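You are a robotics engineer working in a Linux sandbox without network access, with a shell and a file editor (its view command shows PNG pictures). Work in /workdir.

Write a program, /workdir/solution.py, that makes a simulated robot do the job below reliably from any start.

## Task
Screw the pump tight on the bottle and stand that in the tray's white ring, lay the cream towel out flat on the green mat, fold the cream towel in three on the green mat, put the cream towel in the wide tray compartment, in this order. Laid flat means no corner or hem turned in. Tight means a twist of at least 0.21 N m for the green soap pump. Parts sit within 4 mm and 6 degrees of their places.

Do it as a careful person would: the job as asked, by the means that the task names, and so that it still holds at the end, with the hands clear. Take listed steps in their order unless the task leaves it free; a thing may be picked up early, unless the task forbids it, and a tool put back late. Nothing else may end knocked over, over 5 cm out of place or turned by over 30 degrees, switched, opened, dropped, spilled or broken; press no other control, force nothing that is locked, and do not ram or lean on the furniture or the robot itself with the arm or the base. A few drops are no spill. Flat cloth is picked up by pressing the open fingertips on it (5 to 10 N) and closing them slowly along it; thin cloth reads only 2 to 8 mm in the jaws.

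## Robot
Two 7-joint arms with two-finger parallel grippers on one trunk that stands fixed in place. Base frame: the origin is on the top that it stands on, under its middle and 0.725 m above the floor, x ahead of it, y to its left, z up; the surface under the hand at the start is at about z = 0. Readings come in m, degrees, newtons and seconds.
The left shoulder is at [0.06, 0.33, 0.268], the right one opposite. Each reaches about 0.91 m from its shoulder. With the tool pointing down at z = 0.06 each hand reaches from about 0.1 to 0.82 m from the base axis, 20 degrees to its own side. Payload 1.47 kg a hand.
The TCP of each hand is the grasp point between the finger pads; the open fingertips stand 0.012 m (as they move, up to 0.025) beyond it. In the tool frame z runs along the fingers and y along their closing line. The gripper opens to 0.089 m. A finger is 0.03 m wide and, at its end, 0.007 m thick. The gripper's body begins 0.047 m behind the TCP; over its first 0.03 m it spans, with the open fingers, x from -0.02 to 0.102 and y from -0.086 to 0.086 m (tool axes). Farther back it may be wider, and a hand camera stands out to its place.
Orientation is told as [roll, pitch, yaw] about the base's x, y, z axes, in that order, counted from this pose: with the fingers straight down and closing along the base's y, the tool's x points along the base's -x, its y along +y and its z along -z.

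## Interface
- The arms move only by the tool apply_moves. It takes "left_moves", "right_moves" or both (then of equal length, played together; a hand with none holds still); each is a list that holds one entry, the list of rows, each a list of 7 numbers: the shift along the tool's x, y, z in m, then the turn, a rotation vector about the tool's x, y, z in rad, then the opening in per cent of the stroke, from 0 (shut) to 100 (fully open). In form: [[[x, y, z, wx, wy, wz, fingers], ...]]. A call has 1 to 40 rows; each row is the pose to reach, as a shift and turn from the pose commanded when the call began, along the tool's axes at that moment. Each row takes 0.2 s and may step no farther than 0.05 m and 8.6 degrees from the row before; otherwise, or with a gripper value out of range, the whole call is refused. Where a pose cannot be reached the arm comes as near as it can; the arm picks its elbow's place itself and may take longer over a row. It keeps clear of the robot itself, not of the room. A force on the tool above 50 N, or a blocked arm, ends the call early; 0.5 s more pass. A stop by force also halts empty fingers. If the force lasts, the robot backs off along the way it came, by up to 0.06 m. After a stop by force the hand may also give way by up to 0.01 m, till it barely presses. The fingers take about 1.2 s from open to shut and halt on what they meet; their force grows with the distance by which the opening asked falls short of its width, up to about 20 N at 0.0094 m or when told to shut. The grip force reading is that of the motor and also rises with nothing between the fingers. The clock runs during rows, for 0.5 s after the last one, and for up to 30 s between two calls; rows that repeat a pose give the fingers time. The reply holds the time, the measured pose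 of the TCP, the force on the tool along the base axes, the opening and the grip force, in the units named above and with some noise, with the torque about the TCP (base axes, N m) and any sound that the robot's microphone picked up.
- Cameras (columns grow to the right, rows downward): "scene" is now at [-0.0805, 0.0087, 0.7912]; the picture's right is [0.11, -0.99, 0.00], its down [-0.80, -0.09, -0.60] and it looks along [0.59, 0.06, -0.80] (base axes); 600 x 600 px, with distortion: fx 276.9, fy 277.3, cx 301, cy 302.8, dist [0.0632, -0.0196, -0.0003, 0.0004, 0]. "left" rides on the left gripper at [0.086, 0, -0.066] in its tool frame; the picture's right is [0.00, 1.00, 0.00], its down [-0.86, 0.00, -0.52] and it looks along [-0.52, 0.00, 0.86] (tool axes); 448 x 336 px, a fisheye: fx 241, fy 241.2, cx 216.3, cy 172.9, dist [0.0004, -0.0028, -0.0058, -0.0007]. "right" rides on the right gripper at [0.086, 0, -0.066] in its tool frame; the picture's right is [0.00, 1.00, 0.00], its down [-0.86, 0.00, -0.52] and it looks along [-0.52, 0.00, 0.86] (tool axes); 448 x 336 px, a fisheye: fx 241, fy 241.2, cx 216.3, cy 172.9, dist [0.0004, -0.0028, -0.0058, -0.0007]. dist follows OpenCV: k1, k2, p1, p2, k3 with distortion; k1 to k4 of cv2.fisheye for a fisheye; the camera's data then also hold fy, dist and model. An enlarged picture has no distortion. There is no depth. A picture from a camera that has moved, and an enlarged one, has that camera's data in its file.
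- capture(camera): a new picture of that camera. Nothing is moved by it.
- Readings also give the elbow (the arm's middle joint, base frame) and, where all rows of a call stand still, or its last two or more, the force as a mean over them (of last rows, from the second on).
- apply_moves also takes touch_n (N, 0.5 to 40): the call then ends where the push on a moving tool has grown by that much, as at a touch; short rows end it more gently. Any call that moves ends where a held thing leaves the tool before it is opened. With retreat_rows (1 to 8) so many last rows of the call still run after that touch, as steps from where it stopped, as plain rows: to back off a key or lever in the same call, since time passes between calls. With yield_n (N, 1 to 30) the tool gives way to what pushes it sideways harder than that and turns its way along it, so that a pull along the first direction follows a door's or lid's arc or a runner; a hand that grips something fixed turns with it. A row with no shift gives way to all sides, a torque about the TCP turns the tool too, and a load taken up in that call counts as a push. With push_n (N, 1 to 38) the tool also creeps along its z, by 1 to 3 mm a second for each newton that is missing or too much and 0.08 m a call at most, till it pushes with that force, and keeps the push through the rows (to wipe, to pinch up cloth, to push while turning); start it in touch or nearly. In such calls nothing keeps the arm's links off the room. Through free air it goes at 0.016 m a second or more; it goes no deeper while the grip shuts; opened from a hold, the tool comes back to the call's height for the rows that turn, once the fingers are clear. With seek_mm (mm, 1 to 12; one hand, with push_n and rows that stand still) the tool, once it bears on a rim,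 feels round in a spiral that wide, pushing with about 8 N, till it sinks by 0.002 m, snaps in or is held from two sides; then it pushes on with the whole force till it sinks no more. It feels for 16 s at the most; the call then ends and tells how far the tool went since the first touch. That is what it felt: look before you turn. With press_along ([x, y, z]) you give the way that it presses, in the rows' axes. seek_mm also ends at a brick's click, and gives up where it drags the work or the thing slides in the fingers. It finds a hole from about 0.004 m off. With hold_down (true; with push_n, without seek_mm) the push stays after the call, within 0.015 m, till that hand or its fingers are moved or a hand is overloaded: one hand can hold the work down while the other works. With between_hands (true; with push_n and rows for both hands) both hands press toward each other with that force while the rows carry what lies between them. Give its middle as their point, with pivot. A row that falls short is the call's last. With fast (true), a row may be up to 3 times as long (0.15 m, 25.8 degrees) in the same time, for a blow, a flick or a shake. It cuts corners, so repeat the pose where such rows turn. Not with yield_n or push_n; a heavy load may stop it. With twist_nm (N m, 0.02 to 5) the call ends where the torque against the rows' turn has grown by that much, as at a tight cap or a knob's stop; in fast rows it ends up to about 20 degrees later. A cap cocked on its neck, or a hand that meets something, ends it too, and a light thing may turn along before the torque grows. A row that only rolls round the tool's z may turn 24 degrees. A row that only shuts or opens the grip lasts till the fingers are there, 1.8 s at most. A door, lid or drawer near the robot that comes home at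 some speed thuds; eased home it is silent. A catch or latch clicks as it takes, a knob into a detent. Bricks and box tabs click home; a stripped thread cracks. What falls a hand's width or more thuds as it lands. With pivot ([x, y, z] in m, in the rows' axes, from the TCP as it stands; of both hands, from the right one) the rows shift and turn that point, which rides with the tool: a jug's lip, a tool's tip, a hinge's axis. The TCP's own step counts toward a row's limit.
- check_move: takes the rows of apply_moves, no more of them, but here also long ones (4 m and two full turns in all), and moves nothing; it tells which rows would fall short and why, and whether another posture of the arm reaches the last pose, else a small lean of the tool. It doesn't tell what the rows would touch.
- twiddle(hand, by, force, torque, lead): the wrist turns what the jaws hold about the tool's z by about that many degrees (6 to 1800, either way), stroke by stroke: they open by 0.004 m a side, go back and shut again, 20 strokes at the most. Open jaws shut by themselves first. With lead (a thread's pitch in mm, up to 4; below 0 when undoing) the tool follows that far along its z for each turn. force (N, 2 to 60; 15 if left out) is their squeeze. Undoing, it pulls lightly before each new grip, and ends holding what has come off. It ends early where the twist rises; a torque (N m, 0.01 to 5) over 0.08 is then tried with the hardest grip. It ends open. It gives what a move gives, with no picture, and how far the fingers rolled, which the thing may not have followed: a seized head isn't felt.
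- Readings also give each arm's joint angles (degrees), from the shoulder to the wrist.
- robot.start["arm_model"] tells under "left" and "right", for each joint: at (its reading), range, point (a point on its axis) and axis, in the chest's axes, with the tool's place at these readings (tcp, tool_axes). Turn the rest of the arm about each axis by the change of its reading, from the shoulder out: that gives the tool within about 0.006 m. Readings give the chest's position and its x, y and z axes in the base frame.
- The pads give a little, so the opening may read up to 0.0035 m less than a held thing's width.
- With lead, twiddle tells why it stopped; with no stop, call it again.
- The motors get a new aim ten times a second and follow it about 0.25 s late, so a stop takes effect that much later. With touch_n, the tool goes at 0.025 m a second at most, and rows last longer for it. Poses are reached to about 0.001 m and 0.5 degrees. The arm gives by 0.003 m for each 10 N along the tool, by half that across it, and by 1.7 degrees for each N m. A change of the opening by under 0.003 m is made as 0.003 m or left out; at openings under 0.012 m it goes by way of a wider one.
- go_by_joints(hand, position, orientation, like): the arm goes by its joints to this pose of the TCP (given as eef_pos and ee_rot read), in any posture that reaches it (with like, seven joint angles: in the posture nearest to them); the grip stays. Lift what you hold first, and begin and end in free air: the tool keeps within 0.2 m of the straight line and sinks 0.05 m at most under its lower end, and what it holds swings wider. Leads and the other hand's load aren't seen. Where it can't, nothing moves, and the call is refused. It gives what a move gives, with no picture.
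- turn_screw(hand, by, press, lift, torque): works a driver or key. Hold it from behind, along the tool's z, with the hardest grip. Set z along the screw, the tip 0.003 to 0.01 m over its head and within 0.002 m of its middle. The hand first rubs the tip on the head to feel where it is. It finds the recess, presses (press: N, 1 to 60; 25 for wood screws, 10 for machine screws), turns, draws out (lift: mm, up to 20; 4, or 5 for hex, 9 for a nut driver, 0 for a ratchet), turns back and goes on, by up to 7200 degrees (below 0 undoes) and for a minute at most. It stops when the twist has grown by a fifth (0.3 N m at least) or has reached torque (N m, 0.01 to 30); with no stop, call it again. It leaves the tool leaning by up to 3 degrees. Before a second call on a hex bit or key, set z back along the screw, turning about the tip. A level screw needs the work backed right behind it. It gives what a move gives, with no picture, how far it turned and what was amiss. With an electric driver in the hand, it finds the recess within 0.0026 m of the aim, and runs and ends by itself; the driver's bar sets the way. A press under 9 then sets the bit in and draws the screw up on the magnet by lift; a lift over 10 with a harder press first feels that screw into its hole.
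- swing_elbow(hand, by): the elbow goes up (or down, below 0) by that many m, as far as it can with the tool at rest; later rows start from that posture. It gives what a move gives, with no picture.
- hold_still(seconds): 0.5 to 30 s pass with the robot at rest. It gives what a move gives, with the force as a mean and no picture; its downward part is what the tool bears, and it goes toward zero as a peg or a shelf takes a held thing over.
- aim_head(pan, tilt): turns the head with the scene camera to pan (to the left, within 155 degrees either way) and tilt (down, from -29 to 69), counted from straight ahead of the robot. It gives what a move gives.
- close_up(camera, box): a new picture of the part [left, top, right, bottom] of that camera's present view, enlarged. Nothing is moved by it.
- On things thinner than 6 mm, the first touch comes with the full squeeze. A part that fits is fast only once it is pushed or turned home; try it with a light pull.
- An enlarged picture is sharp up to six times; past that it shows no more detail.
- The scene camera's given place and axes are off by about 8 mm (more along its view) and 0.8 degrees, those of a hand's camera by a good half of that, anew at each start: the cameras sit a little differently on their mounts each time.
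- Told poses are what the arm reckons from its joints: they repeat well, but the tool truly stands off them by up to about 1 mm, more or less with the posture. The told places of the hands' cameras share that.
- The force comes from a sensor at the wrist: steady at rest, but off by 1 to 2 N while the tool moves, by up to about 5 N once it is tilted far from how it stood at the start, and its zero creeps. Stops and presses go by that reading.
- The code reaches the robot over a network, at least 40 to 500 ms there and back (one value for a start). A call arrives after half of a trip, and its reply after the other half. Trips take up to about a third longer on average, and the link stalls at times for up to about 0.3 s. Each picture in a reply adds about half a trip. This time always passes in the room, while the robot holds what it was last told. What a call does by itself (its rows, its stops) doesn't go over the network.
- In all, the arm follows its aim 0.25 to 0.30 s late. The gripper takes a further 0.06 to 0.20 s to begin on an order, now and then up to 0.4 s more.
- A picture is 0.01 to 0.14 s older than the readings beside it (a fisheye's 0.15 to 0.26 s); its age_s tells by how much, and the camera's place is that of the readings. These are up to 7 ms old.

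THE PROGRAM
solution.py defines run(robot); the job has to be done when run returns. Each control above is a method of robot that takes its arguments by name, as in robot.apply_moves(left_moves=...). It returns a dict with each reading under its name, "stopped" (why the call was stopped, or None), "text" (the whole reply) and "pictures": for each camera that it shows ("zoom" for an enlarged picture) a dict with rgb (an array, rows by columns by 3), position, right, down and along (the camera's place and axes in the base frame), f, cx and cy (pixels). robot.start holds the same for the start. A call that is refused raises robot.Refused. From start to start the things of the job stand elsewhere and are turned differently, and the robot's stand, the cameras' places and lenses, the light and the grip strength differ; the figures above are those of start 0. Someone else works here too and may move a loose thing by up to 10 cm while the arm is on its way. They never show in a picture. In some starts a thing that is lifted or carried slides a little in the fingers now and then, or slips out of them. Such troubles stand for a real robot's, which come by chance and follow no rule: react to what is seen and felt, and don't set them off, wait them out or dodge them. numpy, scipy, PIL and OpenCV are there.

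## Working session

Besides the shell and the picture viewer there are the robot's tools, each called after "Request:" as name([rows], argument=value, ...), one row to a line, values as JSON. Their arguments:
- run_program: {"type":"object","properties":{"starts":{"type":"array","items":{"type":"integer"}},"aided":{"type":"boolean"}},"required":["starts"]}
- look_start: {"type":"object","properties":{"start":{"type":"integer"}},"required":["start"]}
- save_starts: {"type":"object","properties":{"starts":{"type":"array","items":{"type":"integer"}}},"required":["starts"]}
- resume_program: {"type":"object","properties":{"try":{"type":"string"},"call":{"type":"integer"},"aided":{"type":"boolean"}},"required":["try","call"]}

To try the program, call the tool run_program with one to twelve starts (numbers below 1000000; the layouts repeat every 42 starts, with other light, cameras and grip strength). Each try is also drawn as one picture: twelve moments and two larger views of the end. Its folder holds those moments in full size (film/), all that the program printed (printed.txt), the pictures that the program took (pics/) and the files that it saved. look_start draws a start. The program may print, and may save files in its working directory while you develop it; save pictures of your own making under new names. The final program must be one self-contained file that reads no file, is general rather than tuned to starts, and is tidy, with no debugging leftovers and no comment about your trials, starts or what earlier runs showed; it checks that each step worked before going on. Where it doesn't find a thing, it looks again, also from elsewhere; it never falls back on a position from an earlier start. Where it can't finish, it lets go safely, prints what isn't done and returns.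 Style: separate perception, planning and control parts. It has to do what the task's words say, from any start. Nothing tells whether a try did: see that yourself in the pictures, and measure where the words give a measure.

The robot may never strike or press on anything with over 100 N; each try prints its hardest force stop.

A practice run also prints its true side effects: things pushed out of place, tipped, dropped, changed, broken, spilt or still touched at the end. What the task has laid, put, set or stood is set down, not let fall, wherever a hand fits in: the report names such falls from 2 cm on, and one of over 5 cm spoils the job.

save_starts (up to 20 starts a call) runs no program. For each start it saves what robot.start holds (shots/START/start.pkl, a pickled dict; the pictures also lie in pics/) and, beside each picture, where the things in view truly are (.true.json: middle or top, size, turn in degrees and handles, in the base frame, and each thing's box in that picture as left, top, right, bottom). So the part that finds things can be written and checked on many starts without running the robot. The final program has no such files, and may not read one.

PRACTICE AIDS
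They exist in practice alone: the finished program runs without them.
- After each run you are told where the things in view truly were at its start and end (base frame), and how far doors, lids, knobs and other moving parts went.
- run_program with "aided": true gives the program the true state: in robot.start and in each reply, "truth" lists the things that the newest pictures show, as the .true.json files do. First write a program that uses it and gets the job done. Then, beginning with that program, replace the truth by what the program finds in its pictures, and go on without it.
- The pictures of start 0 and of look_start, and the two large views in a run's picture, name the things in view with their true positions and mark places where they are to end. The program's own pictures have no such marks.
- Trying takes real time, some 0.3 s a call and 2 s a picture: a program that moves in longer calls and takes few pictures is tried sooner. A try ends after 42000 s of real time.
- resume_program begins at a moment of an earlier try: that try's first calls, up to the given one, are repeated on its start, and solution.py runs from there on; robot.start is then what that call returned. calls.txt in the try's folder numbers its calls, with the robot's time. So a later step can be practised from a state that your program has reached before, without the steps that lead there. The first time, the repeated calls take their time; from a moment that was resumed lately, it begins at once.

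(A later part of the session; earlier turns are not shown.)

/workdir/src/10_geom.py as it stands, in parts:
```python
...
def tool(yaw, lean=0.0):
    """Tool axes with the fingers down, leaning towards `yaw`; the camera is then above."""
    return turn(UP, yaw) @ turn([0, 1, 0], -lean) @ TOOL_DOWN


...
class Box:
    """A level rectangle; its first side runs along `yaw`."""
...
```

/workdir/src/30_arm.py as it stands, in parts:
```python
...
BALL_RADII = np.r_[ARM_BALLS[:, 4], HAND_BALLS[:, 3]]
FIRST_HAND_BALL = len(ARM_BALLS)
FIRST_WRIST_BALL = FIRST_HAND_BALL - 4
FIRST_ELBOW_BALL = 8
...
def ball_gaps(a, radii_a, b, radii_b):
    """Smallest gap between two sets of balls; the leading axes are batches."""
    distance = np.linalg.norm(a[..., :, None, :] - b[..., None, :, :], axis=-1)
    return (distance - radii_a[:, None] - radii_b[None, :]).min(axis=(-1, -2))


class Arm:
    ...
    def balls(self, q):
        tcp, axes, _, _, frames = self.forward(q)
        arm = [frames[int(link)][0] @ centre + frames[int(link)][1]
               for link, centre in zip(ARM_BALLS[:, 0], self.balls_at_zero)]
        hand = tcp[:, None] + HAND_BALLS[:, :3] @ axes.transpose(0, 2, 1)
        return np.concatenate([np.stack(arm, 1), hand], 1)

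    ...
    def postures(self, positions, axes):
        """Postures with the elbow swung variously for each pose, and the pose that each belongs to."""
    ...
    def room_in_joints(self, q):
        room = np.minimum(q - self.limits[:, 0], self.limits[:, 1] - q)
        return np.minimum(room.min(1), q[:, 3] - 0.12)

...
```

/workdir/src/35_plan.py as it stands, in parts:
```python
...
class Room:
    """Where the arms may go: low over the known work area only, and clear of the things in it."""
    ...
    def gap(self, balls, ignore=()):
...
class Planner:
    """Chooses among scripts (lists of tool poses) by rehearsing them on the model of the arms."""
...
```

```bash
cd /workdir; cat src/30_arm.py src/35_plan.py
```

```text
# ---------------------------------------------------------------- planning: the arms

# Balls that cover the right arm: (link, x, y, z, radius), from the shoulder with all joints at zero.
ARM_BALLS = np.array([
    (0, 0, 0, -0.235, 0.060), (0, 0, 0, -0.160, 0.052), (1, 0, 0, -0.080, 0.052), (1, 0, 0, 0.000, 0.058),
    (2, 0, 0.085, 0.000, 0.055), (2, 0, 0.080, 0.105, 0.052), (2, 0, 0, 0.130, 0.055), (2, 0, 0, 0.210, 0.050),
    (3, 0.045, 0, 0.285, 0.062), (4, 0.050, -0.085, 0.293, 0.052), (4, -0.010, -0.075, 0.385, 0.050),
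    (4, -0.025, 0, 0.420, 0.050), (4, -0.025, 0, 0.490, 0.046), (5, -0.025, -0.050, 0.555, 0.042),
    (5, -0.025, -0.055, 0.635, 0.044), (6, -0.025, 0.010, 0.635, 0.048), (6, -0.101, 0, 0.635, 0.048),
    (6, -0.101, 0, 0.705, 0.044)])
# Balls that cover a gripper and its camera: (x, y, z, radius) in the tool frame.
HAND_BALLS = np.array([
    (0, 0, -0.125, 0.040), (0, 0, -0.075, 0.030), (0.048, 0, -0.095, 0.022), (0.084, 0, -0.073, 0.024),
    (0, 0.050, -0.062, 0.022), (0, -0.050, -0.062, 0.022), (0, 0.025, -0.020, 0.017), (0, -0.025, -0.020, 0.017)])
BALL_RADII = np.r_[ARM_BALLS[:, 4], HAND_BALLS[:, 3]]
FIRST_HAND_BALL = len(ARM_BALLS)
FIRST_WRIST_BALL = FIRST_HAND_BALL - 4
FIRST_ELBOW_BALL = 8
# The head's pole with its bracket: (x, y, z, radius).
POLE_BALLS = np.array([(0, 0, 0.03, 0.045), (0, 0, 0.09, 0.04), (0.04, 0, 0.125, 0.026)]
                      + [(-0.01 - 0.17 * z, 0, z, 0.028) for z in np.arange(0.18, 0.7, 0.05)]
                      + [(-0.13, 0, 0.78, 0.09)])
REST_POSTURE = np.radians([0, -32, 0, 118, 0, 94, 0])


def ball_gaps(a, radii_a, b, radii_b):
    """Smallest gap between two sets of balls; the leading axes are batches."""
    distance = np.linalg.norm(a[..., :, None, :] - b[..., None, :, :], axis=-1)
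    return (distance - radii_a[:, None] - radii_b[None, :]).min(axis=(-1, -2))


class Arm:
    """Kinematics of one arm. Every method works on a batch of joint vectors."""

    def __init__(self, start, hand):
        model = start["arm_model"][hand]
        chest, origin = np.array(start["chest axes"]).T, np.array(start["chest position"])
        self.hand = hand
        self.limits = np.radians(model["range"])
        self.balls_at_zero = np.zeros((len(ARM_BALLS), 3))
        self._describe(np.array(model["point"]) @ chest.T + origin, np.array(model["axis"]) @ chest.T,
                       chest @ model["tcp"] + origin, chest @ np.array(model["tool_axes"]).T)
        tcp, axes, points, directions, _ = self.forward(-np.radians([model["at"]]))
        self._describe(points[0], directions[0], tcp[0], axes[0])
        self.shoulder = self.points[0]
        self.balls_at_zero = self.shoulder + ARM_BALLS[:, 1:4] * [1, -SIDE[hand], 1]

    def _describe(self, points, directions, tcp, axes):
        self.points, self.directions, self.tcp = points, unit(directions), tcp
        self.axes = Rotation.from_matrix(axes).as_matrix()
        self.cross = np.array([np.cross(np.eye(3), d) for d in self.directions])

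    def forward(self, q):
        """TCP, tool axes, joint points, joint axes and the frames of the links."""
        rotation, shift = np.tile(np.eye(3), (len(q), 1, 1)), np.zeros((len(q), 3))
        points, directions, frames = [], [], []
        for i, k in enumerate(self.cross):
            frames.append((rotation, shift))
            points.append(rotation @ self.points[i] + shift)
            directions.append(rotation @ self.directions[i])
            angle = q[:, i, None, None]
            rotation = rotation @ (np.eye(3) + np.sin(angle) * k + (1 - np.cos(angle)) * (k @ k))
            shift = points[-1] - rotation @ self.points[i]
        return rotation @ self.tcp + shift, rotation @ self.axes, np.stack(points, 1), np.stack(directions, 1), frames

    def balls(self, q):
        tcp, axes, _, _, frames = self.forward(q)
        arm = [frames[int(link)][0] @ centre + frames[int(link)][1]
               for link, centre in zip(ARM_BALLS[:, 0], self.balls_at_zero)]
        hand = tcp[:, None] + HAND_BALLS[:, :3] @ axes.transpose(0, 2, 1)
        return np.concatenate([np.stack(arm, 1), hand], 1)

    def solve(self, q, position, axes, rounds):
        """Least joint motion from q towards a pose; gives the joints and the miss that is left."""
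        for _ in range(rounds):
            tcp, now, points, directions, _ = self.forward(q)
            spin = Rotation.from_matrix(axes @ now.transpose(0, 2, 1)).as_rotvec()
            error = np.concatenate([position - tcp, 0.25 * spin], 1)
            jacobian = np.concatenate([np.cross(directions, tcp[:, None] - points), 0.25 * directions], 2)
            gram = jacobian.transpose(0, 2, 1) @ jacobian + 2e-4 * np.eye(6)
            change = (jacobian @ np.linalg.solve(gram, error[..., None]))[..., 0]
            q = q + change / np.maximum(1.0, np.abs(change).max(1, keepdims=True) / 0.5)
        return q, np.linalg.norm(error, axis=1)

    def postures(self, positions, axes):
        """Postures with the elbow swung variously for each pose, and the pose that each belongs to."""
        swings = np.radians([-100, -70, -40, -15, 15, 40, 70, 100])
        owner = np.repeat(np.arange(len(positions)), len(swings))
        swing = np.tile(swings, len(positions))
        positions, axes = positions[owner], axes[owner]
        wrist = positions - 0.2 * axes[:, :, 2] - self.shoulder
        sense = self.directions[0, 2]
        azimuth = np.arctan2(wrist[:, 1], wrist[:, 0])
        roll = np.arctan2(axes[:, 1, 0], axes[:, 0, 0]) - azimuth
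        far = np.clip((np.linalg.norm(wrist[:, :2], axis=1) - 0.3) / 0.35, 0, 1)
        q = np.stack([sense * (azimuth + swing * (1 - 0.7 * far)), -0.6 + 1.2 * far, -sense * swing * 0.8,
                      2.3 - 1.5 * far, 0 * far, 1.3 + 0 * far, -sense * wrap(roll, 2 * np.pi)], 1)
        q, miss = self.solve(q, positions, axes, 24)
        q = wrap(q, 2 * np.pi)
        good = (miss < 1e-3) & (self.room_in_joints(q) > 0.03) & (np.abs(q[:, 4]) < 2.6)
        return q[good], owner[good]

    def room_in_joints(self, q):
        room = np.minimum(q - self.limits[:, 0], self.limits[:, 1] - q)
        return np.minimum(room.min(1), q[:, 3] - 0.12)

    def clearance(self, balls):
        """Smallest gap of the arm to itself, the pole and the table."""
        radii, elbow, wrist, hand = BALL_RADII, FIRST_ELBOW_BALL, FIRST_WRIST_BALL, FIRST_HAND_BALL
        gaps = [ball_gaps(balls[:, wrist:], radii[wrist:], balls[:, :elbow], radii[:elbow]),
                ball_gaps(balls[:, hand:], radii[hand:], balls[:, elbow:wrist + 2], radii[elbow:wrist + 2]) + 0.01,
                ball_gaps(balls[:, 4:], radii[4:], POLE_BALLS[:, :3], POLE_BALLS[:, 3]),
                (balls[:, 4:hand, 2] - radii[4:hand]).min(1) - 0.01,
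                (balls[:, hand:-2, 2] - radii[hand:-2]).min(1) + 0.005]
        return np.min(gaps, axis=0)


# ---------------------------------------------------------------- planning: motions

class Room:
    """Where the arms may go: low over the known work area only, and clear of the things in it."""

    SAFE_HEIGHT = 0.36
    LOW_HEIGHT = 0.05

    def __init__(self):
        self.mat = self.tray = None
        self.things = {}

    def gap(self, balls, ignore=()):
        centres, radii = balls[:, 4:], BALL_RADII[4:]
        x, y, z = centres[..., 0], centres[..., 1], centres[..., 2] - radii
        within = np.minimum(0.62 - np.abs(y) - radii, 0.95 - x - radii)
        low = np.minimum(np.minimum(0.43 - x - radii, x - radii + 0.17), z - self.LOW_HEIGHT)
        if self.mat is not None:
            off = self.mat.distance(centres)
            low = np.maximum(low, np.maximum(0.06 - off, np.minimum(0.11 - off - radii, z - self.LOW_HEIGHT)))
        if self.tray is not None:
            near = 0.33 - self.tray.distance(centres) - radii
            low = np.maximum(low, near)
            if abs(self.tray.centre[1]) > 0.25:
                within = np.where(y * self.tray.centre[1] > 0, np.maximum(within, near), within)
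        gaps = [within.min(1), np.maximum(low, z - self.SAFE_HEIGHT).min(1)]
        for name, thing in self.things.items():
            if name not in ignore:
                gaps.append(ball_gaps(centres, radii, thing[:, :3], thing[:, 3]))
        return np.min(gaps, axis=0)


class Plan:
    """One chosen way through a script: its number, its poses and the joints along them."""

    def __init__(self, index, poses, joints, merit):
        self.index, self.poses, self.joints, self.merit = index, poses, joints, merit


class Planner:
    """Chooses among scripts (lists of tool poses) by rehearsing them on the model of the arms."""

    def __init__(self, start, room):
        self.arms = {hand: Arm(start, hand) for hand in HANDS}
        self.room = room

    @staticmethod
    def _counts(*script_sets):
        return [max(steps_between(s[i], s[i + 1], 0.07, 16.0) for scripts in script_sets for s in scripts)
                for i in range(len(script_sets[0][0]) - 1)]

    def _rehearse(self, hand, scripts, counts, now, from_here, costs, ignore, other):
        """Feasible runs of the scripts, best first: script numbers, joints, balls and merits."""
        arm = self.arms[hand]
        paths = [s[:1] + [pose for a, b, n in zip(s, s[1:], counts) for pose in interpolate(a, b, n)] for s in scripts]
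        positions = np.array([[pose[0] for pose in path] for path in paths])
        axes = np.array([[pose[1] for pose in path] for path in paths])
        if from_here:
            q, owner = np.tile(now, (len(scripts), 1)), np.arange(len(scripts))
        else:
            q, owner = arm.postures(positions[:, 0], axes[:, 0])
        other_balls = None if other is None else self.arms[OTHER[hand]].balls(other[None])[0]
        joints, balls = np.zeros((len(q), 0, 7)), np.zeros((len(q), 0, len(BALL_RADII), 3))
        ease = np.tile([1.0, 1.0], (len(q), 1))
        for k in range(positions.shape[1]):
            if not len(q):
                break
            q, miss = arm.solve(q, positions[owner, k], axes[owner, k], 3)
            b = arm.balls(q)
            gap = np.minimum(arm.clearance(b), self.room.gap(b, ignore))
            if other_balls is not None:
                gap = np.minimum(gap, ball_gaps(b, BALL_RADII, other_balls, BALL_RADII))
            if k or not from_here:
                ease = np.minimum(ease, np.stack([gap, arm.room_in_joints(q)], 1))
            keep = (miss < 0.004) & (ease[:, 0] > 0) & (ease[:, 1] > 0.01)
            joints, balls = np.concatenate([joints, q[:, None]], 1)[keep], np.concatenate([balls, b[:, None]], 1)[keep]
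            q, owner, ease = q[keep], owner[keep], ease[keep]
        if not len(q):
            return owner, joints, balls, np.zeros(0)
        merit = (40 * np.minimum(ease[:, 0], 0.035) + 3 * np.minimum(ease[:, 1], 0.35)
                 + 4 * np.minimum(balls[:, :, FIRST_ELBOW_BALL, 2].min(1), 0.52)
                 - 0.12 * np.linalg.norm(joints[:, 0] - now, axis=1) - np.asarray(costs)[owner])
        order = np.argsort(-merit)
        return owner[order], joints[order], balls[order], merit[order]

    def one(self, hand, scripts, now, costs=None, from_here=False, ignore=(), beside=True):
        """Plans for one hand, best first; with `beside` the other arm stays where it is."""
        costs = np.zeros(len(scripts)) if costs is None else costs
        owner, joints, _, merit = self._rehearse(hand, scripts, self._counts(scripts), now[hand], from_here, costs,
                                                 ignore, now[OTHER[hand]] if beside else None)
        return [Plan(int(i), scripts[i], q, m) for i, q, m in zip(owner, joints, merit)]

    def both(self, scripts, now, costs=None, from_here=(), ignore=()):
        """The best pair of plans for both hands moving together, or None."""
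        counts = self._counts(*scripts.values())
        runs = {}
        for hand in HANDS:
            cost = np.zeros(len(scripts[hand])) if costs is None else costs[hand]
            run = self._rehearse(hand, scripts[hand], counts, now[hand], hand in from_here, cost, ignore, None)
            if not len(run[0]):
                return None
            spread = np.argsort([np.sum(run[0][:i] == script) for i, script in enumerate(run[0])], kind="stable")
            runs[hand] = [part[spread[:36]] for part in run]
        left, right = runs["left"], runs["right"]
        first = FIRST_ELBOW_BALL
        gaps = np.array([ball_gaps(b[None, :, first:], BALL_RADII[first:], right[2][:, :, first:],
                                   BALL_RADII[first:]).min(1) for b in left[2]])
        for hand, shape in (("left", (-1, 1)), ("right", (1, -1))):
            base = runs[OTHER[hand]][2][0, 0, :first]
            gaps = np.minimum(gaps, ball_gaps(runs[hand][2], BALL_RADII, base, BALL_RADII[:first]).min(1).reshape(shape))
        merit = np.where(gaps > 0, left[3][:, None] + right[3][None, :] + 60 * np.minimum(gaps, 0.04), -np.inf)
        best = np.unravel_index(np.argmax(merit), merit.shape)
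        if not np.isfinite(merit[best]):
            return None
        return {hand: Plan(int(runs[hand][0][i]), scripts[hand][runs[hand][0][i]], runs[hand][1][i], merit[best])
                for hand, i in zip(HANDS, best)}

    def swing_gap(self, hand, start, goal, other, ignore=()):
        """Smallest gap on the way when all joints go evenly from one posture to another."""
        arm = self.arms[hand]
        balls = arm.balls(np.linspace(start, goal, 24)[1:-1])
        other_balls = self.arms[OTHER[hand]].balls(other[None])[0]
        return min(arm.clearance(balls).min(), self.room.gap(balls, ignore).min(),
                   ball_gaps(balls, BALL_RADII, other_balls, BALL_RADII).min())

    def route(self, hand, goal, now, ignore=()):
        """Postures that lead to the goal posture: straight if that is clear, else by a higher way."""
        arm, start, other = self.arms[hand], now[hand], now[OTHER[hand]]
        if self.swing_gap(hand, start, goal, other, ignore) > 0.012:
            return [goal]
        ends = np.array([start, goal])
        tcp, axes = arm.forward(ends)[:2]
        raised, _ = arm.solve(ends, np.column_stack([tcp[:, :2], np.maximum(tcp[:, 2] + 0.05, 0.36)]), axes, 12)
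        raised = np.where(arm.room_in_joints(raised)[:, None] > 0, raised, ends)
        rests = [np.r_[REST_POSTURE[:6], roll] for roll in (0.0, np.clip(start[6], -2, 2), np.clip(goal[6], -2, 2))]
        routes = [[], [raised[0]], [raised[1]], [raised[0], raised[1]]] + [[rest] for rest in rests]
        routes += [[raised[0], rest, raised[1]] for rest in rests]

        def worth(stops):
            way = [start] + stops + [goal]
            gap = min(self.swing_gap(hand, a, b, other, ignore) for a, b in zip(way, way[1:]))
            return min(gap, 0.015) - 0.001 * len(stops)
        return max(routes, key=worth) + [goal]
```

```bash
cd /workdir; cat src/40_rig.py dev/hooks.py dev/e5.py mk.sh
```

```text
# ---------------------------------------------------------------- control

def percent(opening):
    return float(np.clip(100 * opening / STROKE, 0, 100))


def tip_reach(opening):
    """How far the fingertips stand beyond the TCP."""
    return float(np.interp(opening, [0, 0.03, 0.058, 0.08, 0.089], [0.025, 0.0245, 0.0215, 0.0160, 0.012]))


class Rig:
    """The robot, commanded in the base frame."""

    def __init__(self, robot, planner):
        self.robot, self.planner = robot, planner
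        self.reply = robot.start
        self.grip = {hand: 100.0 if self.gap(hand) > 0.02 else 0.0 for hand in HANDS}

    def pose(self, hand):
        return np.array(self.reply[hand + "_eef_pos"]), axes_from_reading(self.reply[hand + "_ee_rot"])

    def gap(self, hand):
        return self.reply[hand + "_finger_gap"]

    def force(self, hand):
        return np.array(self.reply[hand + "_force"])

    def torque(self, hand):
        return np.array(self.reply[hand + "_wrist_torque"])

    def joints(self):
        return {hand: np.radians(self.reply[hand + "_joint angles"]) for hand in HANDS}

    def stopped(self):
        return self.reply["stopped"] or ""

    def lost_hold(self):
        return "left the tool" in self.stopped()

    def fell_short(self):
        return "out of reach" in self.reply["text"]

    def wait(self, seconds):
        self.reply = self.robot.hold_still(seconds=seconds)

    def send(self, rows, **options):
        """Plays rows that are given in the tool frames; False if the call ended early."""
        self.reply = self.robot.apply_moves(**{hand + "_moves": [r] for hand, r in rows.items()}, **options)
        for hand, r in rows.items():
            self.grip[hand] = r[-1][6]
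        return not (self.stopped() or self.fell_short())

    def _rows(self, hand, poses, grip):
        origin, axes = self.pose(hand)
        return [[*map(float, axes.T @ (p - origin)), *map(float, Rotation.from_matrix(axes.T @ r).as_rotvec()), grip]
                for p, r in poses]

    def follow(self, scripts, step=0.04, step_angle=7.5, grips=None, rest=0, **options):
        """Takes each hand through its list of poses, together; False if they didn't get through."""
        ways = {hand: [self.pose(hand)] + list(poses) for hand, poses in scripts.items()}
        counts = [max(steps_between(way[i], way[i + 1], step, step_angle) for way in ways.values())
                  for i in range(len(next(iter(scripts.values()))))]
        tracks = {hand: [pose for a, b, n in zip(way, way[1:], counts) for pose in interpolate(a, b, n)] + way[-1:] * rest
                  for hand, way in ways.items()}
        grips = {**self.grip, **(grips or {})}
        for first in range(0, sum(counts) + rest, 40):
            if not self.send({hand: self._rows(hand, track[first:first + 40], grips[hand])
                              for hand, track in tracks.items()}, **options):
                return False
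        return True

    def move(self, hand, *poses, grip=None, **options):
        return self.follow({hand: poses}, grips=None if grip is None else {hand: grip}, **options)

    def shift(self, hand, offset, **options):
        position, axes = self.pose(hand)
        return self.move(hand, (position + offset, axes), **options)

    def set_fingers(self, hands, *grips, **options):
        """Opens or shuts through the given openings (per cent) with the tools at rest."""
        return self.send({hand: [[0.0] * 6 + [float(g)] for g in grips] for hand in hands}, **options)

    def swing_to(self, hand, posture, ignore=()):
        """Goes by the joints to a posture, in free air."""
        arm = self.planner.arms[hand]
        if np.abs(posture - self.joints()[hand]).max() < 0.02:
            return True
        for q in self.planner.route(hand, posture, self.joints(), ignore):
            tcp, axes = arm.forward(q[None])[:2]
            try:
                self.reply = self.robot.go_by_joints(hand=hand, position=tcp[0].tolist(), like=np.degrees(q).tolist(),
                                                     orientation=reading_from_axes(axes[0]).tolist())
            except self.robot.Refused:
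                return False
            if self.stopped():
                return False
        return True

    def begin(self, hand, plans, ignore=()):
        """Brings the hand to the first pose of the best plan that it can get to, and gives that plan."""
        for plan in plans[:1] + plans[1:24:4]:
            if self.swing_to(hand, plan.joints[0], ignore):
                return plan
            if self.lost_hold():
                break
        raise Failure(f"the {hand} arm finds no way")

    def rest(self, hand):
        return self.swing_to(hand, REST_POSTURE)

    def picture(self, camera, around=None, radius=None):
        """A picture; with `around`, enlarged on a ball of that radius about that point."""
        if around is None:
            return Picture(self.robot.capture(camera=camera)["pictures"][camera])
        view = Picture(self.robot.start["pictures"][camera])
        if camera in HANDS:
            view = view.carried(self._start_pose(camera), self.pose(camera))
        u, v = view.project(around)
        half = view.f * np.arctan(radius / np.linalg.norm(around - view.position))
        height, width = view.rgb.shape[:2]
        half = min(half, height / 2)
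        u, v = np.clip(u, half, width - half), np.clip(v, half, height - half)
        box = [int(round(e)) for e in (u - half, v - half, u + half, v + half)]
        return Picture(self.robot.close_up(camera=camera, box=box)["pictures"]["zoom"])

    def _start_pose(self, hand):
        start = self.robot.start
        return np.array(start[hand + "_eef_pos"]), axes_from_reading(start[hand + "_ee_rot"])


import pickle as _pk, time as _tm, traceback as _tb
np.set_printoptions(precision=4,suppress=True,linewidth=200)
_LOG=open('log.txt','w')
def log(*a): print(*a,file=_LOG,flush=True)
class Spy:
    def __init__(s,r):
        s._r=r; s.start=r.start; s.Refused=r.Refused; s.n=0; s.t0=_tm.time(); s.truth={}; s.last=r.start; s.keep=[]; s._note(r.start)
    def _note(s,r):
        for t in r.get('truth',[]): s.truth[t['name']]=t
    def __getattr__(s,name):
        f=getattr(s._r,name)
        def call(**k):
            s.n+=1
            try: r=f(**k)
            except s.Refused as e:
                log(f'#{s.n} {name} REFUSED {str(e)[:250]}'); raise
            s._note(r)
            if name in('capture','close_up'):
                pic=r['pictures'][k['camera'] if name=='capture' else 'zoom']
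                cv2.imwrite(f'p{s.n:03d}.png',pic['rgb'][:,:,::-1])
                _pk.dump(dict(pic=pic,camera=k['camera'],truth=dict(s.truth),reply={a:b for a,b in s.last.items() if a not in('pictures','text')}),open(f'p{s.n:03d}.pkl','wb'))
                log(f'#{s.n} {name} {k}')
            elif 'clock' in r:
                s.last=r
                hs=[h for h in HANDS if h+'_moves' in k or k.get('hand')==h] or HANDS
                o={a:b for a,b in k.items() if not a.endswith('_moves') and a not in('position','orientation','like','hand')}
                ex=[x[:170] for x in r['text'].split('\n') if not x.startswith(('left_','right_','clock','chest','head')) and 'joints allow' not in x]
                for h in hs:
                    log(f"#{s.n} {name[:5]} {o or ''} t={r['clock']}/{_tm.time()-s.t0:.0f} {h[0]} p={r[h+'_eef_pos']} r={r[h+'_ee_rot']} F={r[h+'_force']} T={r[h+'_wrist_torque']} g={r[h+'_finger_gap']}/{r[h+'_grasp_force']}".replace(', ',','))
                if ex: log('      >>',ex)
            else: log(f'#{s.n} {name}',r['text'][:250])
            return r
        return call
def tw(spy):
    t=spy.truth.get('cream towel')
    if t: log('   towel',t['own_corners'],t['lies_open'],t['top_z'])
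    return t
def tp(spy):
    for n in('green soap pump','ribbed bottle'):
        t=spy.truth.get(n)
        if t: log('   ',n,t['centre'],'yaw',t['yaw'],'tilt',t['tilt'],{k:v for k,v in t.items() if k not in('name','centre','yaw','tilt','size','foot_top_z','box')})
def true_room(spy):
    room=Room(); T=spy.truth
    room.mat=Box(T['green mat']['top'],T['green mat']['yaw'],T['green mat']['size'])
    t=T['washstand tray']; room.tray=Box(t['centre'],t['yaw'],t['size'][:2])
    if 'ribbed bottle' in T:
        c=T['ribbed bottle']['centre']; room.things['bottle']=np.array([[c[0],c[1],z,r] for z,r in((0.025,0.028),(0.055,0.028),(0.085,0.018))])
    return room
def exp_pump(spy,rig,pl,room,var):
    T=spy.truth; P=T['green soap pump']; B=at_height(T['ribbed bottle']['centre'],0)
    a=unit(at_height(T['green soap pump head']['centre'],0)-at_height(P['centre'],0)); a=heading(P['yaw']+90)*np.sign(heading(P['yaw']+90)@a)
    C=np.array(P['centre'])+0.034*a
    hand='right' if C[1]<0.03 else 'left'; o=OTHER[hand]
    rig.rest(o); rig.rest(hand)
    beta=20; depth=0.0145
    R=tool(bearing(-a),beta); g=C-R[:,2]*depth+UP*0.0015
    plan=rig.begin(hand,pl.one(hand,[[(g+UP*0.2,R),(g,R),(g+UP*0.2,R)]],rig.joints()))
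    rig.move(hand,(g+UP*0.04,R),grip=55); rig.move(hand,(g,R),step=0.015)
    rig.set_fingers([hand],0); tp(spy)
    p,Rm=rig.pose(hand); cl=Rm.T@(C-p); cl[1]=0; al=Rm.T@a
    rig.move(hand,(g+UP*0.2,R)); tp(spy); rig.picture(hand)
    sc=[]
    for yaw in range(0,360,15):
        R=tool(yaw,90-beta); f=lambda z:(B+UP*z-R@cl,R)
        sc.append([f(0.22),f(0.098),(f(0.098)[0]-R[:,2]*0.06,R),(f(0.22)[0]-R[:,2]*0.06,R)])
    plan=rig.begin(hand,pl.one(hand,sc,rig.joints(),ignore=['bottle'])); log('insert yaw',plan.index*15,np.degrees(plan.joints[0]).round())
    R=plan.poses[0][1]; f=lambda z:(B+UP*z-R@cl,R)
    rig.move(hand,f(0.19)); tp(spy); rig.picture(hand)
    rig.move(hand,f(0.112),step=0.02); tp(spy); rig.picture(hand)
    rig.move(hand,f(0.085),step=0.004,touch_n=2.5); tp(spy)
    rig.set_fingers([hand],70); tp(spy)
    rig.move(hand,*plan.poses[2:]); tp(spy)
    rig.picture(hand,B+UP*0.09,0.08)
    # nozzle along the former closing line
    noz=plan.index*15+90
    sc=[]
    for y0 in(noz,noz+180):
        sc.append([(B+UP*0.24,tool(y0)),(B+UP*0.11,tool(y0)),(B+UP*0.11,tool(y0-90)),(B+UP*0.11,tool(y0-180))])
    plan=rig.begin(hand,pl.one(hand,sc,rig.joints(),ignore=['bottle'])); R=plan.poses[0][1]
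    zc=spy.truth['green soap pump']['centre'][2]+0.034
    B=at_height(spy.truth['ribbed bottle']['centre'],0)
    rig.move(hand,(B+UP*(zc+0.017),R),grip=100,step=0.03); rig.picture(hand)
    for k in range(5):
        rig.set_fingers([hand],0); tp(spy)
        rig.send({hand:[[0,0,0,0,0,0,0]]*2+[[0,0,0,0,0,float(np.radians(12*i)),0] for i in range(1,16)]},push_n=var,twist_nm=0.2); tp(spy)
        if k in(0,4): rig.picture(hand)
        rig.set_fingers([hand],100)
        p,Rm=rig.pose(hand); ang=wrap(bearing(R[:,0])-bearing(Rm[:,0])-90)+90
        rig.send({hand:[[0,0,0,0,0,-float(np.radians(ang*i/9)),100] for i in range(1,10)]})
        zc=spy.truth['green soap pump']['centre'][2]+0.034; B=at_height(spy.truth['ribbed bottle']['centre'],0)
        rig.move(hand,(B+UP*(zc+0.017),R))
    rig.move(hand,(B+UP*0.24,R))
    rig.picture('scene',B+UP*0.07,0.1)

def pinch(rig,hands,g0=80,push=8):
    rig.follow({h:[(at_height(rig.pose(h)[0],0.008),rig.pose(h)[1])] for h in hands},step=0.01,touch_n=3)
    rig.set_fingers(hands,g0,60,40,20,0,push_n=push)

def exp_towel(spy,rig,pl,room,var):
    t=tw(spy); C=np.array(t['own_corners'])
    hand='left'; o='right'; rig.rest(o)
    d=turn(UP,-45)@unit(at_height(C[3]-C[2],0)); xy=C[2]+d*0.025
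    sc=[[(at_height(xy,0.2),tool(y)),(at_height(xy,0.02),tool(y)),(at_height(xy,0.5),tool(y))] for y in(bearing(d)+90,bearing(d)-90)]
    plan=rig.begin(hand,pl.one(hand,sc,rig.joints())); R=plan.poses[0][1]
    rig.move(hand,(at_height(xy,0.04),R),grip=80); pinch(rig,[hand])
    M=room.mat.centre
    rig.move(hand,(at_height(xy,0.2),R),(M+[0,0.0,0.52],R),rest=5); t=tw(spy)
    C=np.array(t['own_corners']); v=bearing(C[1]-C[0]); log('0->1 bearing',v,'d',bearing(d),'3',bearing(C[3]-C[2]))
    # drag along +y; turn so that 0->1 has the wished bearing
    rot=wrap(var-v); y0=bearing(-R[:,0])
    sc=[[rig.pose(hand)]+[(M+[0,-0.08*k/4,0.52],tool(y0+r*k/4)) for k in(1,2,3,4)] for r in(rot,rot-360*np.sign(rot))]
    plan=pl.one(hand,sc,rig.joints(),costs=[0,1],from_here=True)[0]; R=plan.poses[-1][1]
    rig.move(hand,*plan.poses[1:],rest=5); t=tw(spy); C=np.array(t['own_corners']); log('0->1 bearing',bearing(C[1]-C[0]))
    rig.picture('scene',M+[0,-0.08,0.25],0.32)
    rig.move(hand,(M+[0,-0.08,0.49],R),(M+[0,0.02,0.42],R),(M+[0,0.24,0.22],R),step=0.025,rest=2); tw(spy)
    rig.picture('scene',M+[0,0.05,0.05],0.32)
    rig.move(hand,(M+[0,0.3,0.10],R),(M+[0,0.24,0.035],R),step=0.025); tw(spy)
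    rig.set_fingers([hand],70); rig.shift(hand,UP*0.2); rig.rest(hand); tw(spy)
    rig.picture('scene',M,0.32)

def run(robot):
    spy=Spy(robot); room=true_room(spy); pl=Planner(robot.start,room); rig=Rig(spy,pl)
    x=tuple(spy.truth['washstand tray']['centre'][:2])
    V={(0.563,-0.204):(exp_pump,3),(0.544,-0.109):(exp_pump,6),(0.458,-0.25):(exp_pump,10),(0.227,0.002):(exp_pump,6),
       (0.34,-0.32):(exp_towel,0),(0.453,-0.31):(exp_towel,180),(0.458,-0.331):(exp_towel,45),(0.465,-0.316):(exp_towel,225),(0.316,-0.343):(exp_towel,135),(0.494,-0.329):(exp_towel,315),(0.384,-0.351):(exp_towel,0),(0.347,-0.335):(exp_towel,180)}
    f,var=V[min(V,key=lambda k:np.hypot(k[0]-x[0],k[1]-x[1]))]
    try: f(spy,rig,pl,room,var)
    except Exception: log(_tb.format_exc()); print('EXC')
#!/bin/bash
# mk.sh experiment.py : library + hooks + experiment
cd /workdir; cat src/[0-8]*.py dev/hooks.py "$@" > solution.py; python3 -m py_compile solution.py && date
```

```bash
cd /workdir; cat geo.py; sed -i 's/    """Tool axes with the fingers down, leaning towards `yaw`; the camera is then above."""/    """Tool axes with the fingers down and the camera facing `yaw`; `lean` tips the fingers that way."""/' src/10_geom.py
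cat > dev/off.py <<'EOF'
# offline helper: loads the library
import glob,pickle,json,sys
src=''.join(open(f).read() for f in sorted(glob.glob('/workdir/src/[0-8]*.py')))
exec(compile(src,'lib','exec'),globals())
np.set_printoptions(precision=4,suppress=True,linewidth=200)
def load(s):
    st=pickle.load(open(f'/workdir/shots/{s}/start.pkl','rb')); T={}
    for f in sorted(glob.glob(f'/workdir/shots/{s}/pics/*.true.json')):
        d=json.load(open(f))
        for t in (d if isinstance(d,list) else d.get('things',d.get('truth',[]))): T[t['name']]=t
    return st,T
def true_room(T):
    room=Room()
    room.mat=Box(T['green mat']['top'],T['green mat']['yaw'],T['green mat']['size'])
    t=T['washstand tray']; room.tray=Box(t['centre'],t['yaw'],t['size'][:2])
    if 'ribbed bottle' in T:
        c=T['ribbed bottle']['centre']; room.things['bottle']=np.array([[c[0],c[1],z,r] for z,r in((0.025,0.028),(0.055,0.028),(0.085,0.018))])
    return room
def why(arm,room,q):
    b=arm.balls(q); radii, elbow, wrist, hand = BALL_RADII, FIRST_ELBOW_BALL, FIRST_WRIST_BALL, FIRST_HAND_BALL
    return dict(wrist_base=ball_gaps(b[:, wrist:], radii[wrist:], b[:, :elbow], radii[:elbow]),
      hand_fore=ball_gaps(b[:, hand:], radii[hand:], b[:, elbow:wrist + 2], radii[elbow:wrist + 2]) + 0.01,
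      pole=ball_gaps(b[:, 4:], radii[4:], POLE_BALLS[:, :3], POLE_BALLS[:, 3]),room=room.gap(b),joints=arm.room_in_joints(q))
EOF
cat > /tmp/t1.py <<'EOF'
exec(open('/workdir/dev/off.py').read())
st,T=load(0); print(T.keys()); room=true_room(T); pl=Planner(st,room); arm=pl.arms['left']
print(np.degrees(arm.limits).round())
for z in (0.02,0.2,0.4,0.45,0.5,0.55):
  for yaw in (13,100,193):
    q,o=arm.postures(np.array([[0.385,0.018,z]]),np.array([tool(yaw)]))
    print(z,yaw,len(q))
    if len(q) and z>0.45:
        print(np.degrees(q).round()); print(why(arm,room,q))
EOF
python3 /tmp/t1.py
```

```text
import numpy as np, cv2, pickle
def load(s): return pickle.load(open(f'shots/{s}/start.pkl','rb'))
def project(p,P):
    P=np.asarray(P,float); d=P-np.asarray(p['position'])
    x=d@np.asarray(p['right']);y=d@np.asarray(p['down']);z=d@np.asarray(p['along'])
    k=p.get('dist'); m=p.get('model'); fy=p.get('fy',p['f'])
    if m=='fisheye':
        r=np.hypot(x,y)+1e-12; th=np.arctan2(r,z); t2=th*th
        td=th*(1+t2*(k[0]+t2*(k[1]+t2*(k[2]+t2*k[3]))))
        u,v=x/r*td,y/r*td
    else:
        u,v=x/z,y/z
        if k is not None:
            r2=u*u+v*v; s=1+r2*(k[0]+r2*(k[1]+r2*k[4]))
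            u,v=u*s+2*k[2]*u*v+k[3]*(r2+2*u*u), v*s+k[2]*(r2+2*v*v)+2*k[3]*u*v
    return np.stack([p['cx']+p['f']*u,p['cy']+fy*v],-1)
def top(p,c,half,res,z=0,yaw=0):
    n=int(2*half/res); g=(np.arange(n)-(n-1)/2)*res
    X,Y=np.meshgrid(-g,-g,indexing='ij')
    ca,sa=np.cos(yaw),np.sin(yaw)
    P=np.stack([c[0]+ca*X-sa*Y,c[1]+sa*X+ca*Y,np.full_like(X,z)],-1)
    uv=project(p,P).astype(np.float32)
    return cv2.remap(p['rgb'],uv[...,0],uv[...,1],cv2.INTER_CUBIC)
dict_keys(['washstand tray', 'ribbed bottle', 'green soap pump', 'cream towel', 'green mat', 'wide tray compartment', 'green soap pump head', 'blank module', 'blue barred rocker', 'red switch module', 'red barred rocker'])
[[-175.  175.]
 [-116.  118.]
 [-175.  175.]
 [  -3.  181.]
 [-175.  175.]
 [ -95.  178.]
 [-175.  175.]]
0.02 13 8
0.02 100 8
0.02 193 8
0.2 13 8
0.2 100 8
0.2 193 8
0.4 13 8
0.4 100 8
0.4 193 8
0.45 13 8
0.45 100 8
0.45 193 8
0.5 13 8
[[ 103.   15.  -77.   63.   16.  112. -134.]
 [  92.    9.  -57.   64.    8.  111. -129.]
 [  72.    6.  -32.   64.    4.  111. -126.]
 [  54.    6.  -12.   64.    1.  110. -124.]
 [  33.    6.   12.   64.   -1.  110. -122.]
 [  16.    6.   32.   64.   -4.  111. -121.]
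 [  -4.    9.   57.   64.   -8.  111. -117.]
 [ -16.   15.   77.   64.  -16.  112. -112.]]
{'wrist_base': array([0.3169, 0.3231, 0.3261, 0.3267, 0.3262, 0.3256, 0.315 , 0.3069]), 'hand_fore': array([0.0664, 0.0664, 0.0664, 0.0664, 0.0664, 0.0664, 0.0664, 0.0664]), 'pole': array([0.208 , 0.2286, 0.2203, 0.2017, 0.1855, 0.1822, 0.1904, 0.2006]), 'room': array([0.0923, 0.0901, 0.0943, 0.1059, 0.1284, 0.1519, 0.163 , 0.1477]), 'joints': array([0.7095, 0.8044, 0.8601, 0.8891, 0.9197, 0.9487, 0.9955, 0.9885])}
0.5 100 8
[[103.  15. -77.  63.  16. 112. -47.]
 [ 92.   9. -57.  64.   8. 111. -42.]
 [ 72.   6. -32.  64.   4. 111. -39.]
 [ 54.   6. -12.  64.   1. 110. -37.]
 [ 33.   6.  12.  64.  -1. 110. -35.]
 [ 16.   6.  32.  64.  -4. 111. -34.]
 [ -4.   9.  57.  64.  -8. 111. -30.]
 [-16.  15.  77.  63. -16. 112. -25.]]
{'wrist_base': array([0.3314, 0.3361, 0.3382, 0.3391, 0.3398, 0.3404, 0.3247, 0.3145]), 'hand_fore': array([0.0663, 0.0663, 0.0663, 0.0663, 0.0663, 0.0663, 0.0663, 0.0663]), 'pole': array([0.2079, 0.2286, 0.2203, 0.2017, 0.1855, 0.1822, 0.1904, 0.2006]), 'room': array([0.0923, 0.0901, 0.0943, 0.106 , 0.1284, 0.1519, 0.163 , 0.1475]), 'joints': array([0.9874, 0.9945, 0.9967, 0.9972, 0.9973, 0.9969, 0.995 , 0.988 ])}
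0.5 193 8
[[103.  15. -77.  63.  16. 112.  46.]
 [ 92.   9. -57.  64.   8. 111.  51.]
 [ 72.   6. -32.  64.   4. 111.  54.]
 [ 54.   6. -12.  64.   1. 110.  56.]
 [ 33.   6.  12.  64.  -1. 110.  58.]
 [ 16.   6.  32.  64.  -4. 111.  59.]
 [ -4.   9.  57.  64.  -8. 111.  63.]
 [-16.  15.  77.  63. -16. 112.  68.]]
{'wrist_base': array([0.3265, 0.3272, 0.327 , 0.3266, 0.3261, 0.3255, 0.32  , 0.3069]), 'hand_fore': array([0.0663, 0.0663, 0.0663, 0.0663, 0.0663, 0.0663, 0.0663, 0.0663]), 'pole': array([0.208 , 0.2286, 0.2203, 0.2017, 0.1855, 0.1822, 0.1904, 0.2006]), 'room': array([0.0923, 0.0901, 0.0943, 0.106 , 0.1284, 0.1519, 0.163 , 0.1476]), 'joints': array([0.9876, 0.9947, 0.9968, 0.9974, 0.9975, 0.9971, 0.9952, 0.9882])}
0.55 13 8
[[  63.   30.  -66.   23.   41.  136. -135.]
 [  62.   28.  -56.   25.   32.  134. -134.]
 [  58.   24.  -34.   28.   18.  131. -130.]
 [  50.   22.  -13.   29.    6.  129. -126.]
 [  38.   22.   13.   29.   -6.  129. -121.]
 [  30.   24.   35.   28.  -18.  131. -117.]
 [  25.   28.   56.   25.  -32.  133. -113.]
 [  25.   30.   66.   23.  -41.  136. -111.]]
{'wrist_base': array([0.2784, 0.2825, 0.2897, 0.2918, 0.2906, 0.2873, 0.2811, 0.2771]), 'hand_fore': array([0.0664, 0.0664, 0.0664, 0.0664, 0.0664, 0.0664, 0.0664, 0.0664]), 'pole': array([0.1804, 0.1829, 0.1858, 0.1863, 0.1877, 0.1842, 0.1829, 0.1828]), 'room': array([0.0994, 0.0999, 0.1032, 0.1103, 0.1227, 0.1306, 0.1387, 0.1395]), 'joints': array([0.2877, 0.3182, 0.3644, 0.3838, 0.3843, 0.3658, 0.3204, 0.2898])}
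0.55 100 8
[[ 63.  30. -66.  23.  41. 136. -48.]
 [ 62.  28. -55.  25.  32. 134. -47.]
 [ 58.  24. -34.  28.  18. 131. -43.]
 [ 50.  22. -13.  29.   6. 129. -39.]
 [ 38.  22.  13.  29.  -6. 129. -34.]
 [ 30.  24.  34.  28. -18. 131. -30.]
 [ 25.  28.  56.  25. -32. 134. -26.]
 [ 25.  30.  66.  23. -41. 136. -24.]]
{'wrist_base': array([0.2877, 0.2918, 0.2986, 0.3025, 0.3042, 0.3031, 0.2982, 0.2939]), 'hand_fore': array([0.0663, 0.0663, 0.0663, 0.0663, 0.0663, 0.0663, 0.0663, 0.0663]), 'pole': array([0.1803, 0.1827, 0.1857, 0.1862, 0.1876, 0.1842, 0.183 , 0.1828]), 'room': array([0.0996, 0.1   , 0.1033, 0.1104, 0.1226, 0.1308, 0.1385, 0.1393]), 'joints': array([0.2852, 0.3146, 0.3612, 0.381 , 0.3815, 0.3625, 0.3169, 0.2871])}
0.55 193 8
[[ 63.  30. -66.  23.  41. 136.  45.]
 [ 62.  28. -55.  25.  32. 134.  46.]
 [ 58.  24. -34.  28.  18. 131.  50.]
 [ 50.  22. -13.  29.   6. 129.  54.]
 [ 38.  22.  13.  29.  -6. 129.  59.]
 [ 30.  24.  34.  28. -18. 131.  63.]
 [ 25.  28.  56.  25. -32. 134.  67.]
 [ 25.  30.  66.  23. -41. 136.  69.]]
{'wrist_base': array([0.2821, 0.2855, 0.2901, 0.2916, 0.2905, 0.2872, 0.2809, 0.277 ]), 'hand_fore': array([0.0663, 0.0663, 0.0663, 0.0663, 0.0663, 0.0663, 0.0663, 0.0663]), 'pole': array([0.1803, 0.1828, 0.1857, 0.1862, 0.1877, 0.1842, 0.183 , 0.1828]), 'room': array([0.0995, 0.1   , 0.1033, 0.1104, 0.1227, 0.1308, 0.1386, 0.1394]), 'joints': array([0.2861, 0.3159, 0.3624, 0.3821, 0.3826, 0.3638, 0.3182, 0.2881])}
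```

```bash
cd /workdir; for d in runs/009_*; do echo $d; grep -v '^#' $d/log.txt | tail -4 | cut -c1-200; done 2>/dev/null | head -70; python3 - <<'EOF'
import pickle,json,glob
for s in range(42):
    T={}
    for f in sorted(glob.glob(f'/workdir/shots/{s}/pics/*.true.json')):
        d=json.load(open(f))
        for t in (d if isinstance(d,list) else d.get('things',d.get('truth',[]))): T[t['name']]=t
    t=T['washstand tray'];m=T['green mat'];w=T.get('cream towel',{})
    print(s,'mat',m['top'][:2],m['yaw'],'tray',t['centre'][:2],t['yaw'],'c2',w.get('own_corners',[0,0,0])[2],'tw',w.get('centre',w.get('top')))
EOF
```

```text
runs/009_start0
    green soap pump [0.482, -0.158, 0.135] yaw -155.0 tilt 138 {}
    ribbed bottle [0.5, -0.164, 0.051] yaw 77.0 tilt 0 {}
    green soap pump [0.482, -0.158, 0.135] yaw -155.0 tilt 138 {}
    ribbed bottle [0.5, -0.164, 0.051] yaw 77.0 tilt 0 {}
runs/009_start1
    ribbed bottle [0.548, -0.211, 0.03] yaw 102.0 tilt 90 {}
      >> ['stopped in row 3 (right hand): the held thing left the tool; the commanded pose is now the measured one']
    green soap pump [0.501, -0.283, 0.013] yaw -174.0 tilt 76 {}
    ribbed bottle [0.548, -0.207, 0.03] yaw 95.0 tilt 91 {}
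runs/009_start11
    ribbed bottle [0.262, 0.002, 0.03] yaw 117.0 tilt 91 {}
      >> ['stopped in row 4 (left hand): the held thing left the tool; the commanded pose is now the measured one']
    green soap pump [0.239, 0.092, 0.026] yaw -138.0 tilt 97 {}
    ribbed bottle [0.262, 0.002, 0.03] yaw 117.0 tilt 91 {}
runs/009_start14
  File "solution.py", line 524, in begin
    raise Failure(f"the {hand} arm finds no way")
<run_path>.Failure: the left arm finds no way

runs/009_start16
    plan=pl.one(hand,sc,rig.joints(),costs=[0,1],from_here=True)[0]; R=plan.poses[-1][1]
         ~~~~~~~~~~~~~~~~~~~~~~~~~~~~~~~~~~~~~~~~~~~~~~~~~~~~~~~^^^
IndexError: list index out of range

runs/009_start18
  File "solution.py", line 524, in begin
    raise Failure(f"the {hand} arm finds no way")
<run_path>.Failure: the left arm finds no way

runs/009_start2
  File "solution.py", line 524, in begin
    raise Failure(f"the {hand} arm finds no way")
<run_path>.Failure: the left arm finds no way

runs/009_start20
    plan=pl.one(hand,sc,rig.joints(),costs=[0,1],from_here=True)[0]; R=plan.poses[-1][1]
         ~~~~~~~~~~~~~~~~~~~~~~~~~~~~~~~~~~~~~~~~~~~~~~~~~~~~~~~^^^
IndexError: list index out of range

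runs/009_start21
    plan=pl.one(hand,sc,rig.joints(),costs=[0,1],from_here=True)[0]; R=plan.poses[-1][1]
         ~~~~~~~~~~~~~~~~~~~~~~~~~~~~~~~~~~~~~~~~~~~~~~~~~~~~~~~^^^
IndexError: list index out of range

runs/009_start4
    green soap pump [0.529, -0.234, 0.136] yaw 126.0 tilt 140 {}
    ribbed bottle [0.531, -0.252, 0.051] yaw -86.0 tilt 0 {}
    green soap pump [0.552, -0.235, 0.129] yaw 107.0 tilt 127 {}
    ribbed bottle [0.531, -0.251, 0.051] yaw -89.0 tilt 1 {}
runs/009_start8
  File "solution.py", line 524, in begin
    raise Failure(f"the {hand} arm finds no way")
<run_path>.Failure: the left arm finds no way

runs/009_start9
  File "solution.py", line 524, in begin
    raise Failure(f"the {hand} arm finds no way")
<run_path>.Failure: the left arm finds no way

0 mat [0.385, 0.12] -90.0 tray [0.563, -0.204] 77.0 c2 [0.484, 0.124, 0.003] tw [0.355, 0.223, 0.018]
1 mat [0.18, -0.015] 0.0 tray [0.544, -0.109] -104.0 c2 [0.27, 0.057, 0.006] tw [0.158, -0.064, 0.019]
2 mat [0.385, 0.02] -90.0 tray [0.34, -0.32] -10.0 c2 [0.463, -0.025, 0.004] tw [0.335, 0.081, 0.019]
3 mat [0.18, -0.015] 0.0 tray [0.507, -0.097] -179.0 c2 [0.266, 0.004, 0.006] tw [0.142, -0.109, 0.019]
4 mat [0.385, 0.12] -90.0 tray [0.458, -0.25] -72.0 c2 [0.456, 0.119, 0.003] tw [0.303, 0.183, 0.018]
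5 mat [0.18, -0.015] 0.0 tray [0.499, -0.154] -122.0 c2 [0.245, 0.015, 0.005] tw [0.117, -0.089, 0.018]
6 mat [0.335, 0.07] -90.0 tray [0.357, -0.346] 74.0 c2 [0.462, 0.004, 0.004] tw [0.321, 0.087, 0.019]
7 mat [0.18, -0.015] 0.0 tray [0.544, -0.139] 109.0 c2 [0.253, -0.002, 0.006] tw [0.123, -0.101, 0.019]
8 mat [0.385, 0.02] -90.0 tray [0.453, -0.31] 88.0 c2 [0.457, -0.042, 0.006] tw [0.363, 0.094, 0.019]
9 mat [0.385, 0.02] -90.0 tray [0.458, -0.331] 80.0 c2 [0.495, -0.04, 0.005] tw [0.394, 0.088, 0.018]
10 mat [0.18, -0.015] 0.0 tray [0.518, 0.063] -100.0 c2 [0.294, 0.035, 0.005] tw [0.179, -0.08, 0.019]
11 mat [0.52, 0.015] -180.0 tray [0.227, 0.002] 171.0 c2 [0.444, -0.04, 0.005] tw [0.595, 0.026, 0.019]
12 mat [0.335, -0.03] -90.0 tray [0.294, -0.342] -169.0 c2 [0.445, -0.096, 0.006] tw [0.369, 0.046, 0.019]
13 mat [0.52, 0.015] 180.0 tray [0.201, 0.057] -1.0 c2 [0.444, -0.016, 0.006] tw [0.585, 0.069, 0.018]
14 mat [0.385, 0.02] -90.0 tray [0.465, -0.316] 134.0 c2 [0.483, 0.002, 0.006] tw [0.361, 0.114, 0.019]
15 mat [0.18, -0.015] 0.0 tray [0.544, -0.13] 126.0 c2 [0.229, 0.026, 0.004] tw [0.126, -0.105, 0.018]
16 mat [0.385, 0.02] -90.0 tray [0.316, -0.343] 75.0 c2 [0.434, -0.03, 0.007] tw [0.322, 0.087, 0.019]
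17 mat [0.18, -0.015] 0.0 tray [0.451, -0.164] -116.0 c2 [0.288, 0.082, 0.004] tw [0.16, -0.026, 0.017]
18 mat [0.385, 0.02] -90.0 tray [0.494, -0.329] 58.0 c2 [0.456, -0.145, 0.007] tw [0.387, 0.004, 0.019]
19 mat [0.18, -0.015] 0.0 tray [0.454, -0.147] -50.0 c2 [0.245, 0.087, 0.005] tw [0.159, -0.052, 0.018]
20 mat [0.385, 0.02] -90.0 tray [0.384, -0.351] -25.0 c2 [0.417, -0.032, 0.005] tw [0.341, 0.112, 0.018]
21 mat [0.385, 0.02] -90.0 tray [0.347, -0.335] -112.0 c2 [0.457, 0.022, 0.006] tw [0.324, 0.12, 0.018]
22 mat [0.385, 0.07] -90.0 tray [0.489, -0.283] 157.0 c2 [0.553, 0.034, 0.004] tw [0.427, 0.144, 0.019]
23 mat [0.18, -0.015] 0.0 tray [0.525, -0.12] -176.0 c2 [0.251, -0.002, 0.005] tw [0.123, -0.104, 0.018]
24 mat [0.18, -0.015] 0.0 tray [0.458, -0.227] -2.0 c2 [0.276, 0.13, 0.006] tw [0.189, -0.012, 0.019]
25 mat [0.335, 0.07] -90.0 tray [0.448, -0.279] 133.0 c2 [0.512, 0.038, 0.006] tw [0.363, 0.111, 0.018]
26 mat [0.385, 0.02] -90.0 tray [0.476, -0.332] -163.0 c2 [0.42, -0.064, 0.005] tw [0.354, 0.087, 0.019]
27 mat [0.18, -0.015] 0.0 tray [0.482, -0.136] -30.0 c2 [0.253, 0.098, 0.005] tw [0.17, -0.042, 0.019]
28 mat [0.335, -0.03] -90.0 tray [0.382, -0.311] 24.0 c2 [0.454, -0.088, 0.006] tw [0.362, 0.047, 0.019]
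29 mat [0.385, -0.18] -90.0 tray [0.382, -0.501] 178.0 c2 [0.544, -0.283, 0.005] tw [0.431, -0.162, 0.019]
30 mat [0.385, 0.02] -90.0 tray [0.362, -0.339] -156.0 c2 [0.407, -0.026, 0.005] tw [0.33, 0.118, 0.019]
31 mat [0.385, 0.12] -90.0 tray [0.543, -0.21] -137.0 c2 [0.482, 0.063, 0.004] tw [0.328, 0.125, 0.018]
32 mat [0.385, 0.02] -90.0 tray [0.494, -0.322] 11.0 c2 [0.501, 0.041, 0.005] tw [0.349, 0.105, 0.019]
33 mat [0.385, 0.12] -90.0 tray [0.571, -0.197] -133.0 c2 [0.494, 0.028, 0.006] tw [0.389, 0.154, 0.018]
34 mat [0.385, 0.02] -90.0 tray [0.498, -0.314] -8.0 c2 [0.503, -0.005, 0.006] tw [0.383, 0.11, 0.019]
35 mat [0.18, -0.015] 0.0 tray [0.548, -0.037] 74.0 c2 [0.19, 0.072, 0.003] tw [0.136, -0.083, 0.019]
36 mat [0.18, -0.015] 0.0 tray [0.476, -0.102] 32.0 c2 [0.228, 0.155, 0.003] tw [0.159, 0.005, 0.018]
37 mat [0.385, 0.02] -90.0 tray [0.37, -0.324] 16.0 c2 [0.422, -0.044, 0.005] tw [0.356, 0.108, 0.018]
38 mat [0.52, 0.015] 180.0 tray [0.258, 0.097] 75.0 c2 [0.557, -0.069, 0.004] tw [0.611, 0.086, 0.018]
39 mat [0.385, 0.02] -90.0 tray [0.369, -0.32] -178.0 c2 [0.459, -0.05, 0.004] tw [0.372, 0.09, 0.019]
40 mat [0.385, 0.12] -90.0 tray [0.557, -0.143] -99.0 c2 [0.555, 0.022, 0.004] tw [0.438, 0.138, 0.019]
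41 mat [0.18, -0.015] 0.0 tray [0.505, 0.042] -17.0 c2 [0.257, 0.097, 0.004] tw [0.162, -0.044, 0.018]
```

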